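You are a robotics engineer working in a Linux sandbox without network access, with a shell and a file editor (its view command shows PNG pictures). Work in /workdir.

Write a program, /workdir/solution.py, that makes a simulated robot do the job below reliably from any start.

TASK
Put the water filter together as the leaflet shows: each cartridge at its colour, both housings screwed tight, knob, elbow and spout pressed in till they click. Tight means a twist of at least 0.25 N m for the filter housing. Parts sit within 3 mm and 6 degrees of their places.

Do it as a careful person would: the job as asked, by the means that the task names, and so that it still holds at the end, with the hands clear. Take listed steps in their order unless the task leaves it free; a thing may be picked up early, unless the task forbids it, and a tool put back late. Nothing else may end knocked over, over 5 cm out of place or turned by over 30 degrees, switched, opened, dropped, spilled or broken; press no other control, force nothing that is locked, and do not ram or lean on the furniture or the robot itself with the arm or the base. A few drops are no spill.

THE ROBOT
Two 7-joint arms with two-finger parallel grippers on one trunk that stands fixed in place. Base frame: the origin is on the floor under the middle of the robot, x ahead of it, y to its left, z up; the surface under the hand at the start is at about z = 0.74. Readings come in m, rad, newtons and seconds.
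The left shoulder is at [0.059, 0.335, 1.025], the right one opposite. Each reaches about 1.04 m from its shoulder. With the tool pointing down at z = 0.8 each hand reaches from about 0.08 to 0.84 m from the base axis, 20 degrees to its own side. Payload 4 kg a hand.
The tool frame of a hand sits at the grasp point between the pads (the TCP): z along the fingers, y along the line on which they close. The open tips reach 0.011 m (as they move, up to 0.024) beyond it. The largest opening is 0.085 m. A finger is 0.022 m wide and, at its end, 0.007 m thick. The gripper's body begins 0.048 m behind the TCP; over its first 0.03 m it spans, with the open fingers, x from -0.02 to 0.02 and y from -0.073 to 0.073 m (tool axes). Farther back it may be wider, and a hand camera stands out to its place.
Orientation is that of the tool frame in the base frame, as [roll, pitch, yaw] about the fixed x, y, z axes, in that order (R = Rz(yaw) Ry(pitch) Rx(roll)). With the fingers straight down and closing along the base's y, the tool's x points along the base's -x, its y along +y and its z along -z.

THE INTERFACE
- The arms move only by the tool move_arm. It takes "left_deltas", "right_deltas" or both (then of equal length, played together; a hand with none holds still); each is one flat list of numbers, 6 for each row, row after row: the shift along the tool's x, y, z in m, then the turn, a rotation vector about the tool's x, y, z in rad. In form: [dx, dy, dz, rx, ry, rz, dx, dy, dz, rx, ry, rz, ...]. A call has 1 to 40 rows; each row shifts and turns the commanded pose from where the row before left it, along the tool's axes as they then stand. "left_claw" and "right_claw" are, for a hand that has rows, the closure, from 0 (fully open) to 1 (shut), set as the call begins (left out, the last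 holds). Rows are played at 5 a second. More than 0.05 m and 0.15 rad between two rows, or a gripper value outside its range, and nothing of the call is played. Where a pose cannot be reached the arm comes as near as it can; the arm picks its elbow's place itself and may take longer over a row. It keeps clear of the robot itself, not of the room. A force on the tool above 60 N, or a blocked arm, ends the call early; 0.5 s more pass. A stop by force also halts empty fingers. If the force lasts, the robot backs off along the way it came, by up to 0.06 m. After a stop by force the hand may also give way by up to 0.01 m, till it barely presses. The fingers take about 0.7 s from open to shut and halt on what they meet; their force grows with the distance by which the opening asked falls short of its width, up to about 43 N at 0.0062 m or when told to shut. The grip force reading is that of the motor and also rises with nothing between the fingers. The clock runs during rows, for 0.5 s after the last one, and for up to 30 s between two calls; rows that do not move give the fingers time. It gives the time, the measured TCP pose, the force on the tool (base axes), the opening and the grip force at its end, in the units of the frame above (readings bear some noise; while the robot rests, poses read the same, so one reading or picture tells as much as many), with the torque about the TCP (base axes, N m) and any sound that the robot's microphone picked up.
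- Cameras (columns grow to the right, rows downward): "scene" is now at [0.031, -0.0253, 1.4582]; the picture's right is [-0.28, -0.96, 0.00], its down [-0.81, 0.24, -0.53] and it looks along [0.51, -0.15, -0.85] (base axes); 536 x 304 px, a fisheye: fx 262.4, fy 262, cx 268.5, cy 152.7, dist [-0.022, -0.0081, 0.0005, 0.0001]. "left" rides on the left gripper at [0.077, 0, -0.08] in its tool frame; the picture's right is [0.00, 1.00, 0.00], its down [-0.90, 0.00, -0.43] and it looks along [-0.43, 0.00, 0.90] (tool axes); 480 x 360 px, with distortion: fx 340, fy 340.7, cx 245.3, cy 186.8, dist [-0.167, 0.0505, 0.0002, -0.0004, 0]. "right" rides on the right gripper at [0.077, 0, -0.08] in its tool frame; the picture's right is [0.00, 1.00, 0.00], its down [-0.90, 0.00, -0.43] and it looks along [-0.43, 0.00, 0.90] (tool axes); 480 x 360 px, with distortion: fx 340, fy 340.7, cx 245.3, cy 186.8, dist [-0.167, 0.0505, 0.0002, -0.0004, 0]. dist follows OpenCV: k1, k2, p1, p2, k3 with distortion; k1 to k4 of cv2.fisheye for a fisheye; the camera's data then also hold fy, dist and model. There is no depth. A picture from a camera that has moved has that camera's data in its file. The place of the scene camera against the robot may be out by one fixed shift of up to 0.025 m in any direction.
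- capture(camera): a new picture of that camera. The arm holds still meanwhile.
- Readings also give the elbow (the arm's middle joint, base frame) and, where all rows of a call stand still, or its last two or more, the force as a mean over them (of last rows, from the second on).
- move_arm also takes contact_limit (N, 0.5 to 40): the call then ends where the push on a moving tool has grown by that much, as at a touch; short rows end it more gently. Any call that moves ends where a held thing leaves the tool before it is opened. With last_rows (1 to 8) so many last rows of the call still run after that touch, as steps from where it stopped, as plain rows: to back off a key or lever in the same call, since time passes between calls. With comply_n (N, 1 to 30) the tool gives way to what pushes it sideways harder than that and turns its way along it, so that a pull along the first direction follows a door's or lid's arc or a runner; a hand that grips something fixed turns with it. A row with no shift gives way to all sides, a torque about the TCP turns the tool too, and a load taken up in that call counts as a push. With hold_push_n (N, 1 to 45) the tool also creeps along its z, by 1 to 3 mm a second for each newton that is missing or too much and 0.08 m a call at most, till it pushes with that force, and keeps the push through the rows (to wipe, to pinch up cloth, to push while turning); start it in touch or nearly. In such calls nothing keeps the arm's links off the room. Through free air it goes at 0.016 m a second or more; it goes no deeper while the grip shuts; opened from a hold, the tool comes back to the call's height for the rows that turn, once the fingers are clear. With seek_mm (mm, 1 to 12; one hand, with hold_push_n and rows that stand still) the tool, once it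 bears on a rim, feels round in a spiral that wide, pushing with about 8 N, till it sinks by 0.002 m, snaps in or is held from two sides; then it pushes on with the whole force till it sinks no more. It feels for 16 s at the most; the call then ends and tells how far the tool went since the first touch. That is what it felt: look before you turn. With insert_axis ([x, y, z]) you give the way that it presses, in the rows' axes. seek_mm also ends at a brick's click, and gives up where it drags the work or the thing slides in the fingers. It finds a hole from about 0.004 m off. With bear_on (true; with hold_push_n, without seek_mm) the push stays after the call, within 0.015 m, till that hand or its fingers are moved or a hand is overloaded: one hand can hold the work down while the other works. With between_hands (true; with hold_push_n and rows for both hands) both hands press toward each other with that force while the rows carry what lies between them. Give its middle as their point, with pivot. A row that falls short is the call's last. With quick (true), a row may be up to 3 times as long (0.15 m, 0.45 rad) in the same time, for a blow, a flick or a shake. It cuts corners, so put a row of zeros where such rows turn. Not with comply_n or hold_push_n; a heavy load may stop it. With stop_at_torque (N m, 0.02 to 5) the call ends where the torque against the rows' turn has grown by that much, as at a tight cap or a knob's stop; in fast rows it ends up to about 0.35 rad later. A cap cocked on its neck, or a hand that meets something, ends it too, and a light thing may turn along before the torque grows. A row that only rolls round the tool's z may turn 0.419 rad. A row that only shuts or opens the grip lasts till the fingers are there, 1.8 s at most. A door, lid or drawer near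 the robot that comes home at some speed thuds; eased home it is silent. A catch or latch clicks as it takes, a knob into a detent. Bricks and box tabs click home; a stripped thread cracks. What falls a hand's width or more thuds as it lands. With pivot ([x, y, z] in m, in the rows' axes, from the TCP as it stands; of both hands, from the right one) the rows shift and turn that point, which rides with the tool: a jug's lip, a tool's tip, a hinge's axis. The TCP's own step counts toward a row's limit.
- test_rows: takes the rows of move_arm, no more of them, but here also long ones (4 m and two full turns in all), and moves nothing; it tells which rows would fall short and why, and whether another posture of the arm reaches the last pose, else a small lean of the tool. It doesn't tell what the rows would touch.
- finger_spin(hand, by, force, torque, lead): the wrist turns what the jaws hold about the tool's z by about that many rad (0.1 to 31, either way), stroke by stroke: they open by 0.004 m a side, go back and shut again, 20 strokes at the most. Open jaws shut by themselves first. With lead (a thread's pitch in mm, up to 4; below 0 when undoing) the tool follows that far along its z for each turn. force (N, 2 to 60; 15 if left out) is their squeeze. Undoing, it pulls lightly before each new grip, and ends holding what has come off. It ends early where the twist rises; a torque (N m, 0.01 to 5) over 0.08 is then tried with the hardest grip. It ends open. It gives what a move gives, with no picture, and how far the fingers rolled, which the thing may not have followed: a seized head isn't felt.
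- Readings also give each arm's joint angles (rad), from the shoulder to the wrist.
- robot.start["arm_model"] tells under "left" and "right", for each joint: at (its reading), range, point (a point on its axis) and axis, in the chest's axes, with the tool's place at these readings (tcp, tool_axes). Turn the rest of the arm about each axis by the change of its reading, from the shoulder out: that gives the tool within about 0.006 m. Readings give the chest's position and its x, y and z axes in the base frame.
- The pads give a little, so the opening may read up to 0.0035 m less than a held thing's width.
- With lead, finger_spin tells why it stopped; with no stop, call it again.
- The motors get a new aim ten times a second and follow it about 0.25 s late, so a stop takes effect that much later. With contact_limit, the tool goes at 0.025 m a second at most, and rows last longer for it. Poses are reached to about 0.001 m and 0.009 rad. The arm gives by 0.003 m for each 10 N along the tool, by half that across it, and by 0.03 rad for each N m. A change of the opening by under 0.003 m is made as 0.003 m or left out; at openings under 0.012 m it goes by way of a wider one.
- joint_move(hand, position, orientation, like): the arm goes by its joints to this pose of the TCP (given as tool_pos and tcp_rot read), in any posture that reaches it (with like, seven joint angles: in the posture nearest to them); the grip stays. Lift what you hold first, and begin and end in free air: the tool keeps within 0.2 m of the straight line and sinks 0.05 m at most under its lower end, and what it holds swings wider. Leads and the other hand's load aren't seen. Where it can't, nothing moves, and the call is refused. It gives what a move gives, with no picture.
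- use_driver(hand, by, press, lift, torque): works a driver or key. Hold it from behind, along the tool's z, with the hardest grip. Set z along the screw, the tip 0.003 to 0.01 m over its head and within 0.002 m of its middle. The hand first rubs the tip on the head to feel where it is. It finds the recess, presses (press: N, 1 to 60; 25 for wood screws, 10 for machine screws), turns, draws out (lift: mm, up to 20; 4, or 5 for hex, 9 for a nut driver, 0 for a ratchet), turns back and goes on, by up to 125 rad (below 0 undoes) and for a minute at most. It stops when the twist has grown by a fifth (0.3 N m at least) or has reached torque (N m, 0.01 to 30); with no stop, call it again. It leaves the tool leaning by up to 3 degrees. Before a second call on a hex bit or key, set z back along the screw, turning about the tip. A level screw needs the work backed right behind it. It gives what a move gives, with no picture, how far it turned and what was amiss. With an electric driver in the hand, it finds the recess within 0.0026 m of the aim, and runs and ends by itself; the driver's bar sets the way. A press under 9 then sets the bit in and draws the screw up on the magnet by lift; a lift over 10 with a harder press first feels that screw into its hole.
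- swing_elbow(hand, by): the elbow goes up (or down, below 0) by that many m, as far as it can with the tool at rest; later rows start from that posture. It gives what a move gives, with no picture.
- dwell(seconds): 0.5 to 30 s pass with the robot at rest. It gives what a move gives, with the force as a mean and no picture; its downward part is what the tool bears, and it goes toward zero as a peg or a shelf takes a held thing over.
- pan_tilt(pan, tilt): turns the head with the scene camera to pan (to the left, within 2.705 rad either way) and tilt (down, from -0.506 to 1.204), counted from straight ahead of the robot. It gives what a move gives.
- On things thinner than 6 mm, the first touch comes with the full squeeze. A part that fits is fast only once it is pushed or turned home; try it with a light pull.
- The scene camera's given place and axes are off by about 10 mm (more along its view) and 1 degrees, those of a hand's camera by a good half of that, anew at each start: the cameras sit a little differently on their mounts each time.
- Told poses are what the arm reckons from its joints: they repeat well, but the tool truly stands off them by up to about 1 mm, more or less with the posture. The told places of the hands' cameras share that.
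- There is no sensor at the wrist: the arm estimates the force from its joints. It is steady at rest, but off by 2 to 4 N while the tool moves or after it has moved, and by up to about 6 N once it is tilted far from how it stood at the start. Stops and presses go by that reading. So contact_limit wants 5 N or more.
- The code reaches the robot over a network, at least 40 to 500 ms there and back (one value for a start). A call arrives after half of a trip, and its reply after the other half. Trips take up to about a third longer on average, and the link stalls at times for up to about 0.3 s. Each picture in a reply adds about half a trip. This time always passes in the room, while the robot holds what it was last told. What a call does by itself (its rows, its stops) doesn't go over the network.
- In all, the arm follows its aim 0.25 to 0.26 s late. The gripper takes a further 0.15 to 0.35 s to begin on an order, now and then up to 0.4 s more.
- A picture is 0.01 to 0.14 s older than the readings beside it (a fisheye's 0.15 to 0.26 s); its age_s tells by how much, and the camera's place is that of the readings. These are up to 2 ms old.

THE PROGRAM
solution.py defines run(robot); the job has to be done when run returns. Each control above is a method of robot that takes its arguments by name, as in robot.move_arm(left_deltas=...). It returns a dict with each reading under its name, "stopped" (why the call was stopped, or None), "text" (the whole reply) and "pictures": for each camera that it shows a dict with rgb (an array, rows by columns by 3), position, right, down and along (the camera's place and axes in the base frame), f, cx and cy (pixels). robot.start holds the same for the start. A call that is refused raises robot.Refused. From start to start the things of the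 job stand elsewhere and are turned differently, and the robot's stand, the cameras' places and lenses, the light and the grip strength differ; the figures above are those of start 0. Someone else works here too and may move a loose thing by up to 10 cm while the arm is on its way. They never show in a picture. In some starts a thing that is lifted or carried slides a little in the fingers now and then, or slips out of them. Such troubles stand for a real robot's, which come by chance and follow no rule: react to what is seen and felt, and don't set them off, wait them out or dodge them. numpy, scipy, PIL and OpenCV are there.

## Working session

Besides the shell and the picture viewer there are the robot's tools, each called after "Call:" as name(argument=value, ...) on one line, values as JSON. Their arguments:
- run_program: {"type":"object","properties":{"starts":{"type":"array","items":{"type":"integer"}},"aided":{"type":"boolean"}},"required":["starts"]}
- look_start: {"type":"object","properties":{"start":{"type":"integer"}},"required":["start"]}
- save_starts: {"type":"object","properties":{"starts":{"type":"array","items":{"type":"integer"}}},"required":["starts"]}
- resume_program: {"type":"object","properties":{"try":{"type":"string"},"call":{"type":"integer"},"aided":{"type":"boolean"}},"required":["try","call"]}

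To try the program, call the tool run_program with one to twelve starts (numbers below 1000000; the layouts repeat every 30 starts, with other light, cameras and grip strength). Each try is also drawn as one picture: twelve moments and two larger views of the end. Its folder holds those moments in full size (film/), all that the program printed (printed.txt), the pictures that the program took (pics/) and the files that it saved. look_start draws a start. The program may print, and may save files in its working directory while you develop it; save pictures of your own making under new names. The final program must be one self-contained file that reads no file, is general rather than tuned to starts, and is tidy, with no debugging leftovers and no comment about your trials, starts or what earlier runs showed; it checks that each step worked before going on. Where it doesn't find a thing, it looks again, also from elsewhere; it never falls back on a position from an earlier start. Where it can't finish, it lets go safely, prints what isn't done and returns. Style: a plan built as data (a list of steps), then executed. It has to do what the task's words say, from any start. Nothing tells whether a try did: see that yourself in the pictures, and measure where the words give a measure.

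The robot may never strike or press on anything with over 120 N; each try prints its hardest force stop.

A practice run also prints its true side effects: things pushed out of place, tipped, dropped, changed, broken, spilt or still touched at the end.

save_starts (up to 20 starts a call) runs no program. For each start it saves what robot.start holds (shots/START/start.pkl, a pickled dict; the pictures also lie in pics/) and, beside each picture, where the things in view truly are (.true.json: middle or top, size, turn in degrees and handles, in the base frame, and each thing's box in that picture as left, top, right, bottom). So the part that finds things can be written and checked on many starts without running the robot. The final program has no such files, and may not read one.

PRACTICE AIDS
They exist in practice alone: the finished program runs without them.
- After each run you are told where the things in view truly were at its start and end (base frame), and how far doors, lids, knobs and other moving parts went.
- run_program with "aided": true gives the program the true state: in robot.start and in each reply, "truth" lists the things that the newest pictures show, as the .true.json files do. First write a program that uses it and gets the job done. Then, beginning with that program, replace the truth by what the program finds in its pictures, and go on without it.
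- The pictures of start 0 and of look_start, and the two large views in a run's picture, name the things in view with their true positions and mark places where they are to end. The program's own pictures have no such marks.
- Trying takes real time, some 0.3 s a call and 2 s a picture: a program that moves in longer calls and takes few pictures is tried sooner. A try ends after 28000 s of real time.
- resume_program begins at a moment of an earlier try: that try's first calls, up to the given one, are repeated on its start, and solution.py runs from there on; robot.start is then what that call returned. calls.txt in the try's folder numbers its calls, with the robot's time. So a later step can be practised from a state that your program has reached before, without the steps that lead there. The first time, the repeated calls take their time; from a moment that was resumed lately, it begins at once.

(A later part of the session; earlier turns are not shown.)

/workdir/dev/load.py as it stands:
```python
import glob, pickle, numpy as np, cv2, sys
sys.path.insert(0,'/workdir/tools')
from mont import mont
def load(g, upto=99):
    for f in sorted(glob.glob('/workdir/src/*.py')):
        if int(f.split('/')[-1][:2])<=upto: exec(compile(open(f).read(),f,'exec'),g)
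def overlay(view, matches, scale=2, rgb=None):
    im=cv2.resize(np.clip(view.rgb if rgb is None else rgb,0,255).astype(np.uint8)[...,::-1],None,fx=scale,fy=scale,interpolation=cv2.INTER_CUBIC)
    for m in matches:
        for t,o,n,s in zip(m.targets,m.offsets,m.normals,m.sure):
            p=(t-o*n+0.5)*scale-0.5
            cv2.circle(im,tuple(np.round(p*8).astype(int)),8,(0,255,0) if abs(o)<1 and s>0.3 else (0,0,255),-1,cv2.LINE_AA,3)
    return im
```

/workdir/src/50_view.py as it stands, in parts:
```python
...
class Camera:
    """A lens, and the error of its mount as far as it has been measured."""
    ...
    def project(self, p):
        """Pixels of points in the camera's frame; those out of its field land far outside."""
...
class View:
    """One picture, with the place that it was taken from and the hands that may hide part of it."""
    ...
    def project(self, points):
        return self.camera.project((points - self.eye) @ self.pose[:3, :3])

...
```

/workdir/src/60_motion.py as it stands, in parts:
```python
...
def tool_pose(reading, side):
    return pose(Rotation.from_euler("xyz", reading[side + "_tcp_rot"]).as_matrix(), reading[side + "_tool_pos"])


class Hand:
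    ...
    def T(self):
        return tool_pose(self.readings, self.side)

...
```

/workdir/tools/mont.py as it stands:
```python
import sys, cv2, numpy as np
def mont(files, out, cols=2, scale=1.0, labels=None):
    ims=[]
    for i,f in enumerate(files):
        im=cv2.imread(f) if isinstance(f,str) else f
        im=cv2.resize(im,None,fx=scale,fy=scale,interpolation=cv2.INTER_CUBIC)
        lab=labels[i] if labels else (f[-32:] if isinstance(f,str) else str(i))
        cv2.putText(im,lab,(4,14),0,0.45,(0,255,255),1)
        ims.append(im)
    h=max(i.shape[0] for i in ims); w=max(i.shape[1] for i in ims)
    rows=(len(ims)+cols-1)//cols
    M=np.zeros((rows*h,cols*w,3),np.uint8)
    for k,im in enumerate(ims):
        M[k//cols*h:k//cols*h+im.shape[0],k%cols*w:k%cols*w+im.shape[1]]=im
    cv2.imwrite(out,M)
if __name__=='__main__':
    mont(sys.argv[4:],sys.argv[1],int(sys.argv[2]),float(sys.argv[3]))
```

```bash
cat /tmp/t2.log; cd /workdir; cat dev/plib.py dev/p2.py; df -h /workdir | tail -1; du -sh runs; ls runs/013_start2*/ | head -20
```

```text
0 leaf 0.63 [0. 2. 0.] tray 0.72 [-0.  1. 13.]  76 58 47 68 67 70 59 59 66 70 56 t 35
1 leaf 0.65 [-2.  1. -3.] tray 0.64 [-59.  -1.   1.]  65 68 40 69 64 56 56 64 54 67 66 t 36
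     inlet elbow [-0.2 -0.2 -0.4] 8 -16
2 leaf 0.47 [ 0. -1.  3.] tray 0.59 [-50.   0.  -2.]  68 58 55 70 68 77 54 59 66 73 63 t 29
     swan neck spout [ 0.7  0.1 -3. ] -0 0
3 leaf 0.56 [1. 0. 2.] tray 0.61 [-2. 14. -2.]  66 34 34 73 72 73 52 60 63 74 66 t 30
4 leaf 0.58 [ -0.   2. -11.] tray 0.59 [-58.  -1.  -3.]  66 53 49 72 71 75 61 64 60 69 67 t 28
5 leaf 0.58 [2. 2. 7.] tray 0.64 [ 0. -1.  0.]  63 51 40 71 70 80 62 55 61 75 63 t 29
6 leaf 0.64 [ 1.  0. 10.] tray 0.74 [-4.  0.  1.]  59 38 37 74 71 70 59 56 65 71 66 t 31
7 leaf 0.68 [2. 0. 7.] tray 0.64 [  35.   34. 1570.]  72 51 7 75 71 78 54 63 60 77 73 t 29
     filter housing NOT FOUND
8 leaf 0.62 [-1.  1. -9.] tray 0.72 [-1.  1.  2.]  76 50 49 78 74 66 61 52 60 72 66 t 32
9 leaf 0.64 [-3.  1. -7.] tray 0.68 [-0. -0.  2.]  74 59 46 72 69 51 45 48 53 73 61 t 31
     filter housing [-1.  -2.1 -2. ] -1 0
10 leaf 0.49 [ 1.  2. 13.] tray 0.58 [-36.   8. 297.]  65 56 45 71 70 67 57 59 68 73 66 t 31
11 leaf 0.53 [-0. -0.  5.] tray 0.71 [0. 0. 1.]  77 46 36 67 58 70 62 52 28 66 59 t 32
     pleated cartridge [-183.9  171.7  -39.3] 91 0
12 leaf 0.57 [-2.  2.  3.] tray 0.63 [-1. -1. -3.]  62 53 46 64 64 78 58 50 54 67 57 t 31
13 leaf 0.63 [0. 0. 1.] tray 0.64 [-2. -1.  2.]  75 57 38 64 63 58 56 55 60 68 68 t 31
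     swan neck spout [-0.1  0.9 -3. ] -0 -1
14 leaf 0.48 [ 3.  2. 11.] tray 0.70 [-0. -1.  0.]  60 56 55 73 72 59 64 54 62 66 64 t 31
15 leaf 0.54 [ 1. -1. -4.] tray 0.70 [-1.  1.  1.]  50 44 45 67 59 72 58 65 61 71 61 t 30
16 leaf 0.66 [-0. -0.  3.] tray 0.65 [-4. -0. -4.]  59 59 42 73 70 79 58 65 68 71 67 t 30
     swan neck spout [ 1.1  0.1 -3.3] -1 -0
17 leaf 0.65 [ 1. -0.  2.] tray 0.66 [-1.  1.  1.]  78 58 42 72 72 74 62 63 67 74 62 t 30

import os, pickle, time
START=int(os.getcwd().split('start')[-1]); VAR=START//30
LOG=open('log.txt','w')
def log(*a):
    print(*a,file=LOG,flush=True)
def tipz(w): return (11.2+np.sqrt(57.5**2-(37-(85.4-w*1000)/2)**2)-44)/1000
class P:
    def __init__(s,robot):
        s.r=robot; s.last=robot.start; s.cmd={h:s.meas(h) for h in('left','right')}
        ch=pose(np.array(robot.start['chest axes']).T,robot.start['chest position'])
        s.arm={h:Arm(robot.start['arm_model'][h],ch) for h in('left','right')}; s.n=0; s.S=np.eye(4)
    def meas(s,h): return pose(Rotation.from_euler('xyz',s.last[h+'_tcp_rot']).as_matrix(),s.last[h+'_tool_pos'])
    def call(s,name,h,note='',**k):
        s.n+=1
        r=getattr(s.r,name)(**k); s.last=r
        M=s.meas(h); p=(inverse(s.S)@M)[:3,3]*1000
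        extra=[l for l in r['text'].split('\n') if not l.startswith(('left_','right_','t:','chest','head','truth'))]
        ex={a:b for a,b in r.items() if a not in s.r.start and 'mean force' not in a and 'joints allow' not in a}
        log(f"[{s.n}] t={r['t']:.0f} {note or name}",*[f'{a}={b}' for a,b in k.items() if 'deltas' not in a and 'claw' not in a and a not in('position','orientation','like','hand')],np.round(p,1),'F',r[h+'_wrist_force'],'Mz',r[h+'_ft_torque'][2],'w',round(r[h+'_gripper_width']*1000,1),'g',r[h+'_gripper_force'],(r['stopped'] or '').replace('the force on the tool changed by as much as was asked','touch').split('; the commanded')[0],ex or '')
        if r['stopped'] or name!='move_arm' or 'hold_push_n' in k or 'out of reach' in r['text']: s.cmd[h]=M
        return r
    def rows(s,h,T,step=0.04,turn=0.14):
        A=s.cmd[h]; rv=Rotation.from_matrix(A[:3,:3].T@T[:3,:3]).as_rotvec(); d=T[:3,3]-A[:3,3]
        n=max(1,int(np.ceil(max(np.linalg.norm(d)/step,np.linalg.norm(rv)/turn))))
        return [float(v) for i in range(n) for v in np.r_[(A[:3,:3]@rotation(rv*i/n)).T@d/n,rv/n]]
    def go(s,h,T,step=0.03,still=0,w=None,note='',**k):
        if w is not None: k[h+'_claw']=float(np.clip(1-w/0.0852,0,1))
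        rows=s.rows(h,T,step)+[0.]*6*still; s.cmd[h]=T
        return s.call('move_arm',h,note,**{h+'_deltas':rows},**k)
    def grip(s,h,w,n=1): return s.go(h,s.cmd[h],w=w,still=n-1,note='grip')
    def up(s,h,d,**k): return s.go(h,shifted(s.cmd[h],d*UP),**k)
    def push(s,h,n,rows=8,**k): return s.call('move_arm',h,'push',**{h+'_deltas':[0.]*6*rows},hold_push_n=n,**k)
    def jm(s,h,T):
        a=s.arm[h]; q0=np.array(s.last[h+'_joint angles']); q=a.sketch(T)[0]
        c=[x for x in (a.solve(T,q),a.solve(T,a.flipped(q,4))) if x is not None]
        k=dict(like=[float(v) for v in min(c,key=lambda x:np.abs(x-q0).max())]) if c else {}
        s.call('joint_move',h,hand=h,position=[float(v) for v in T[:3,3]],orientation=[float(v) for v in Rotation.from_matrix(T[:3,:3]).as_euler('xyz')],**k)
    def shot(s,h,names=()):
        s.n+=1; r=s.r.capture(camera=h)
        for t in r.get('truth',[]):
            if any(n in t['name'] for n in names) and np.linalg.norm((t['centre']-s.meas(h)[:3,3])[:2])<0.05: log(f'[{s.n}]    truth',t['name'],np.round(place(inverse(s.S),t['centre'])*1000,1),'yaw',t.get('yaw'),'tilt',t.get('tilt'))
        return r
    def st(s,x,y,z,yaw,tilt=0,az=0):
        "tool pose; position in station frame (mm); yaw in base (deg): 0 = camera towards the robot"
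        R=frame([0,0,-1],[-np.cos(np.radians(yaw)),-np.sin(np.radians(yaw)),0])
        a=np.radians(az); R=rotation(np.radians(tilt)*np.array([np.sin(a),-np.cos(a),0]))@R
        return pose(R,place(s.S,mm(x,y,z)))
    def fine(s,h,T):
        s.go(h,T,still=1)
        for _ in range(2):
            M=s.meas(h); e=T[:3,3]-M[:3,3]
            if np.linalg.norm(e)<0.0003: break
            s.go(h,shifted(s.cmd[h],e),still=1,note='trim')
def run(robot):
    p=P(robot); p.S=pose(about(2,np.pi/2),[0.639,-0.06,0.74]); L,R='left','right'; V=VAR%6
    p.go(L,shifted(p.cmd[L],[-0.05,0.15,0.05]))
    for i,(rx,bx) in enumerate(((-170,45),(-255,-45))):
        tilt,ox,oy=[[(0,0,0),(0,1,0)],[(0,0,1),(0,0,-1)],[(0,2,0),(0,0,-2)],[(15,0,0),(15,1.5,0)],[(15,0,-1.5),(15,0,1.5)],[(25,0,0),(25,1.5,-1.5)]][V][i]
        log('RING',tilt,ox,oy)
        tz=24.6; y0=-110+22.3
        p.jm(R,p.st(rx,y0,150,-90)); p.grip(R,.022)
        p.fine(R,p.st(rx,y0,18.3+tz,-90))
        p.grip(R,0,4); G=inverse(p.meas(R))@p.S@pose(p=mm(rx,-110,21)); p.up(R,.11); p.shot(R,['sealing'])
        # ring pose: pivot on the held wall, far side down
        def goal(z,dy=0): return p.S@pose(p=mm(bx+ox,12+22.3+oy+dy,z))@pose(about(0,np.radians(tilt)))@pose(p=mm(0,-22.3,0))@inverse(G)
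        dy=-2 if tilt else 0
        p.go(R,goal(125)); p.fine(R,goal(72,dy)); p.shot(R,['sealing'])
        p.go(R,shifted(p.cmd[R],-0.0125*UP),step=.003,contact_limit=8)
        if tilt: p.go(R,shifted(p.cmd[R],p.S[:3,:3]@mm(0,3,0)),still=1)
        p.shot(R,['sealing']); p.grip(R,.012,4); p.shot(R,['sealing'])
        p.up(R,.07); p.shot(R,['sealing'])
    off=[0,1,1.5,2,3,4][V]; log('CART',off)
    p.go(R,p.st(-197,-1,170,-90),w=.06); p.fine(R,p.st(-197,-1,12+72,-90))
    p.grip(R,0,4); p.up(R,.10)
    p.go(R,p.st(45+off,12,184,-90)); p.fine(R,p.st(45+off,12,80+72,-90)); p.shot(R,['cartridge'])
    r=p.go(R,p.st(45+off,12,50+72,-90),step=.004,contact_limit=8); p.shot(R,['cartridge'])
    if place(inverse(p.S),r['right_tool_pos'])[2]>.135: p.push(R,12,seek_mm=6)
    p.push(R,30); p.shot(R,['cartridge','base'])
    p.grip(R,.05,4); p.up(R,.07); p.shot(R,['cartridge','base'])
    tz=tipz(.0415)*1000; log('DISC',off)
    p.go(R,p.st(-204,106,190,-90),w=.06); p.fine(R,p.st(-204,106,14+tz,-90))
    p.grip(R,0,4); p.up(R,.15); p.go(R,p.st(45,12,165+tz,-90))
    p.fine(R,p.st(45+off,12,155+tz,-90)); p.shot(R,['centring'])
    r=p.go(R,p.st(45+off,12,136+tz,-90),step=.003,contact_limit=8); p.shot(R,['centring'])
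    if place(inverse(p.S),r['right_tool_pos'])[2]>.146+tz/1000: p.push(R,10,seek_mm=6)
    p.push(R,20); p.grip(R,.055,4); p.up(R,.02); p.shot(R,['centring','cartridge'])
    p.go(R,p.st(-260,20,260,-90)); log('HOUSING',off)
    p.jm(L,p.st(175,65,200,90)); p.fine(L,p.st(175,65,12+95,90))
    p.grip(L,0,4); p.shot(L,['housing']); p.up(L,.142)
    p.fine(L,p.st(45+off,12,154+95,90)); p.shot(L,['housing'])
    r=p.go(L,p.st(45+off,12,40+95,90),step=.005,contact_limit=8); p.shot(L,['housing','centring'])
    if place(inverse(p.S),r['left_tool_pos'])[2]>.165:
        p.push(L,10,seek_mm=6); p.go(L,shifted(p.cmd[L],-0.1*UP),step=.005,contact_limit=8)
    p.push(L,8); p.shot(L,['housing','base'])
    if place(inverse(p.S),p.last['left_tool_pos'])[2]<.165:
      for i in range(3):
        r=p.call('finger_spin',L,hand=L,by=12,force=20,torque=0.5,lead=[2,3,4][V%3]); p.shot(L,['housing','base'])
        if 'twist' in r['text'] or 'tight' in r['text']: break
    p.grip(L,.085,4); p.up(L,.07); p.shot(L,['housing','base'])
    log('KNOB',off); tz=tipz(.026)*1000
    p.go(L,p.st(230,-60,200,90),w=.045); p.go(L,p.st(281,-124,90,90)); p.fine(L,p.st(281,-124,20+tz,90)); p.grip(L,0,4); p.up(L,.05); p.shot(L,['knob'])
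    p.go(L,p.st(200,-110,130,90));p.go(L,p.st(105,-28,110+tz,180)); p.fine(L,p.st(105+off,-28,70+8+tz,180)); p.shot(L,['knob'])
    p.go(L,p.st(105+off,-28,45+8+tz,180),step=.003,contact_limit=8); p.shot(L,['knob'])
    p.push(L,15,seek_mm=6); p.push(L,25); p.push(L,35); p.push(L,45); p.shot(L,['knob'])
    p.grip(L,.04,4); p.up(L,.13); p.shot(L,['knob'])
    log('SPOUT',off)
    T=p.st(185+8,-35,15+95+20,90); p.go(L,shifted(T,.07*UP),w=.03); p.fine(L,T); p.grip(L,0,4); p.shot(L,['spout']); p.up(L,.06); p.shot(L,['spout'])
    Rr=pose(about(1,np.radians(4.3)),mm(185,-35,14)); G=inverse(T)@p.S@Rr
    p.go(L,p.S@pose(p=mm(105,20,75))@inverse(G)); p.fine(L,p.S@pose(p=mm(105+off,20,64))@inverse(G)); p.shot(L,['spout'])
    p.go(L,shifted(p.cmd[L],-0.02*UP),step=.003,contact_limit=8); p.shot(L,['spout'])
    ax=[float(v) for v in -p.cmd[L][2,:3]]
    p.push(L,15,seek_mm=6,insert_axis=ax); p.push(L,25,insert_axis=ax); p.push(L,35,insert_axis=ax); p.push(L,45,insert_axis=ax); p.shot(L,['spout'])
    p.grip(L,.03,4); p.up(L,.08); p.shot(L,['spout'])
/dev/vda        252G  2.3G   79G   3% /
873M	runs
runs/013_start28/:
calls.txt
film
film.png
log.txt
pics
printed.txt
shots.pkl
solution.py

runs/013_start29/:
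calls.txt
film
film.png
log.txt
pics
printed.txt
shots.pkl
solution.py
```

```bash
tail -n +24 /tmp/t2.log; cd /workdir; ls data | wc -l; ls src
```

```text
     swan neck spout [ 1.1  0.1 -3.3] -1 -0
17 leaf 0.65 [ 1. -0.  2.] tray 0.66 [-1.  1.  1.]  78 58 42 72 72 74 62 63 67 74 62 t 30
18 leaf 0.44 [ 41. -88.  94.] tray 0.71 [-1.  0.  0.]  66 33 15 71 67 57 56 59 53 72 68 t 33
     filter housing NOT FOUND
     swan neck spout [ 1.   1.7 -3.3] -1 0
19 leaf 0.44 [ 17. -90.  61.] tray 0.69 [-1. -0.  0.]  61 32 16 74 72 80 54 55 66 70 66 t 33
     filter housing [-42.   78.5  -2.7] 2 0
     filter housing NOT FOUND
20 leaf 0.55 [ 1. -0.  4.] tray 0.55 [-87.  66. 599.]  60 51 39 75 74 68 56 51 64 68 61 t 32
21 leaf 0.63 [  0.   2. -15.] tray 0.69 [-0. -1.  0.]  72 69 60 73 71 75 63 35 64 68 65 t 31
     swan neck spout [ 1.8 -2.7 -4.6] -2 -4
22 leaf 0.64 [1. 1. 6.] tray 0.66 [-7. -0. -3.]  66 48 40 75 74 28 15 60 60 76 70 t 32
     valve knob [ 73.9 -73.   -1.7] 82 0
     inlet elbow NOT FOUND
23 leaf 0.64 [ -2.   3. -26.] tray 0.75 [-2.  0. -4.]  63 44 41 72 70 69 68 57 59 67 66 t 31
24 leaf 0.60 [-2.  1.  1.] tray 0.61 [-37.   8. 322.]  68 42 33 71 70 76 61 61 62 65 60 t 30
     filter housing [39.4 78.4  1.7] -3 0
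25 leaf 0.47 [2. 1. 7.] tray 0.61 [-51.  13.  75.]  50 63 60 69 67 54 56 57 48 70 65 t 32
     resin cartridge [-0.1  8.9 -4.4] 53 0
     pleated cartridge [-0.3  0.4  3.1] 1 0
26 leaf 0.51 [ 0.  1. -2.] tray 0.64 [-0.  0.  3.]  75 56 39 75 73 63 62 65 48 71 57 t 31
27 leaf 0.67 [-2.  1. -2.] tray 0.70 [ 0.  1. -2.]  69 45 38 77 76 72 62 54 51 74 55 t 31
28 leaf 0.69 [ 1.  2. 15.] tray 0.74 [-1.  1.  5.]  82 50 43 74 73 65 67 57 66 70 66 t 31
     inlet elbow [ 0.4 -0.8 -0.8] -8 1
29 leaf 0.60 [-1.  0. -0.] tray 0.70 [-1.  0. -0.]  68 62 53 71 70 73 55 61 51 66 59 t 30
60
00_head.py
10_geometry.py
20_solids.py
30_things.py
35_kinds.py
40_arm.py
50_view.py
55_search.py
57_scene.py
60_motion.py
```

```bash
cd /workdir; ls runs | head -30; grep -A14 RING runs/009_start3/log.txt | cut -c1-200 | head -40; cat dev/handchk.py; python3 - <<'E'
import pickle
d=pickle.load(open('/workdir/data/0.pkl','rb'))
print([(i,s['side'],s['tag']) for i,s in enumerate(d['shots'])])
E
```

```text
002_start1
004_start0
005_start0
005_start28
005_start3
006_start0
007_start0
008_start118
008_start28
008_start58
008_start88
009_start123
009_start153
009_start3
009_start33
009_start63
009_start93
010_start0
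010_start20
010_start3
010_start8
011_start1
011_start10
011_start11
011_start12
011_start13
011_start14
011_start2
011_start4
011_start5
RING 0 0 0
[2] t=16 joint_move [-169.6  -87.3  149.7] F [-1.5, -2.1, -0.9] Mz -0.1 w 85.1 g 0.0  
[3] t=18 grip [-169.7  -87.3  150. ] F [-1.4, -2.1, -1.0] Mz -0.08 w 22.0 g 0.0  
[4] t=19 move_arm [-170.1  -88.1   43.1] F [-1.0, -0.7, -0.3] Mz 0.13 w 22.0 g 0.0  
[5] t=20 trim [-170.2  -88.2   43.4] F [-0.9, -0.7, -0.3] Mz 0.13 w 22.0 g 0.0  
[6] t=21 trim [-170.2  -87.2   42.7] F [-0.8, -0.2, 0.4] Mz 0.11 w 22.0 g 0.1  
[7] t=23 grip [-170.2  -87.2   42.7] F [-0.3, -0.6, -0.1] Mz 0.08 w 6.5 g 52.3  
[8] t=25 move_arm [-169.4  -86.9  153. ] F [-0.9, 0.0, -3.5] Mz 0.09 w 6.5 g 53.1  
[9]    truth sealing ring [-169. -109.  132.] yaw 90.0 tilt 0
[10] t=27 move_arm [ 44.8  33.9 147.1] F [-1.2, -1.1, -0.8] Mz -0.11 w 6.5 g 52.7  
[11] t=28 move_arm [44.8 33.5 93.6] F [-1.7, -1.5, -1.4] Mz -0.09 w 6.5 g 52.8  
[12] t=30 trim [44.8 34.8 93.6] F [-1.4, -1.5, -1.6] Mz -0.08 w 6.5 g 53.2  
[13]    truth sealing ring [45. 12. 72.] yaw 90.0 tilt 0
[14] t=31 move_arm contact_limit=8 [45.1 35.2 82. ] F [-1.1, 0.2, 2.1] Mz 0.09 w 6.5 g 52.7  
[15]    truth sealing ring [45. 13. 61.] yaw 90.0 tilt 0
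--
RING 0 1 0
[20] t=38 joint_move [-255.6  -87.6  149.8] F [-0.2, 0.9, -1.9] Mz -0.01 w 12.1 g 0.0  
[21] t=39 grip [-255.1  -87.7  149.9] F [0.4, 0.1, -2.1] Mz 0.09 w 22.0 g 0.1  
[22] t=40 move_arm [-255.   -87.5   43.1] F [-1.9, 0.5, -0.9] Mz -0.02 w 22.0 g 0.0  
[23] t=42 grip [-255.   -87.5   42.9] F [-1.7, 0.4, -0.8] Mz -0.03 w 6.5 g 53.0  
[24] t=44 move_arm [-253.8  -87.9  153.3] F [-0.3, -1.1, -1.8] Mz -0.13 w 6.5 g 52.6  
[25]    truth sealing ring [-254. -110.  132.] yaw 91.0 tilt 0
[26] t=46 move_arm [-43.5  33.4 147.3] F [-1.3, -1.8, 0.6] Mz -0.17 w 6.5 g 53.3  
[27] t=48 move_arm [-43.6  34.3  94.7] F [-2.3, 0.1, -0.5] Mz -0.01 w 6.5 g 53.1  
[28] t=48 trim [-43.7  34.6  93.3] F [-2.6, -0.2, 0.2] Mz -0.05 w 6.5 g 52.9  
[29] t=50 trim [-43.7  34.5  93.5] F [-2.6, -0.2, 0.2] Mz -0.06 w 6.5 g 53.6  
[30]    truth sealing ring [-44.  12.  72.] yaw 90.0 tilt 0
[31] t=51 move_arm contact_limit=8 [-44.3  34.7  82.1] F [-2.5, -0.8, 3.1] Mz 0.13 w 6.5 g 53.6  
[32]    truth sealing ring [-44.  13.  60.] yaw 90.0 tilt 0
[33] t=53 grip [-43.8  35.3  82.1] F [-4.0, -0.6, 3.0] Mz -0.06 w 11.5 g 0.1  
from load import *
load(globals(),60)
d=pickle.load(open('/workdir/data/3.pkl','rb'))
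ims=[]
for s in d['shots']:
    if s['tag']!='hand': continue
    cam=Camera(s['pic']); v=View(cam,s['pic']); T=tool_pose(s['readings'],'left'); w=s['readings']['left_gripper_width']
    S=Solids(Solids(pads(w)+hand_body(w)).at(T))
    yy,xx=np.mgrid[:360,:480]; dep,_=S.cast(v.eye,v.rays(np.c_[xx.ravel(),yy.ravel()]))
    m=np.isfinite(dep).reshape(360,480).astype(np.uint8)
    im=cv2.convertScaleAbs(s['pic']['rgb'][...,::-1].copy(),alpha=1.5); cs,_=cv2.findContours(m,cv2.RETR_LIST,cv2.CHAIN_APPROX_NONE); cv2.drawContours(im,cs,-1,(0,255,0),1); ims.append(im)
mont(ims,'/workdir/v/a.png',3,1.25)
[(0, 'left', 'start'), (1, 'right', 'start'), (2, 'left', 'wide'), (3, 'left', 'wide'), (4, 'left', 'wide'), (5, 'right', 'wide'), (6, 'right', 'wide'), (7, 'right', 'wide'), (8, 'left', 'side'), (9, 'left', 'side'), (10, 'left', 'close'), (11, 'left', 'close'), (12, 'left', 'close'), (13, 'left', 'park'), (14, 'right', 'side'), (15, 'right', 'side'), (16, 'right', 'close'), (17, 'right', 'close'), (18, 'right', 'close'), (19, 'right', 'park'), (20, 'right', 'hand'), (21, 'right', 'hand'), (22, 'right', 'hand')]
```

```bash
cd /workdir/dev; export OMP_NUM_THREADS=1 OPENBLAS_NUM_THREADS=1; cat > fz.py <<'E'
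from load import *
load(globals(),60)
ims=[]
for k in (0,3):
  d=pickle.load(open(f'/workdir/data/{k}.pkl','rb'))
  for s in d['shots']:
    if s['tag']!='hand': continue
    cam=Camera(s['pic']); v=View(cam,s['pic']); T=tool_pose(s['readings'],'left'); w=s['readings']['left_gripper_width']
    c=v.project(T[:3,3]); print(c,w)
    im=cv2.convertScaleAbs(s['pic']['rgb'][...,::-1].copy(),alpha=2.0)
    x0,y0=int(c[0])-60,max(int(c[1])-70,0); im=cv2.resize(im[y0:y0+120,x0:x0+120],None,fx=4,fy=4,interpolation=cv2.INTER_CUBIC)
    ims.append(im)
mont(ims,'/workdir/v/a.png',3,1)
E
python3 fz.py
```

```text
[194.10550475  60.2530726 ] 0.0404
[194.1093976   60.26017979] 0.0404
[193.94098303  60.52091046] 0.0404
[298.57494952  60.48116375] 0.0403
[298.6171725   60.67200397] 0.0403
[298.62430388  60.89822871] 0.0403
```

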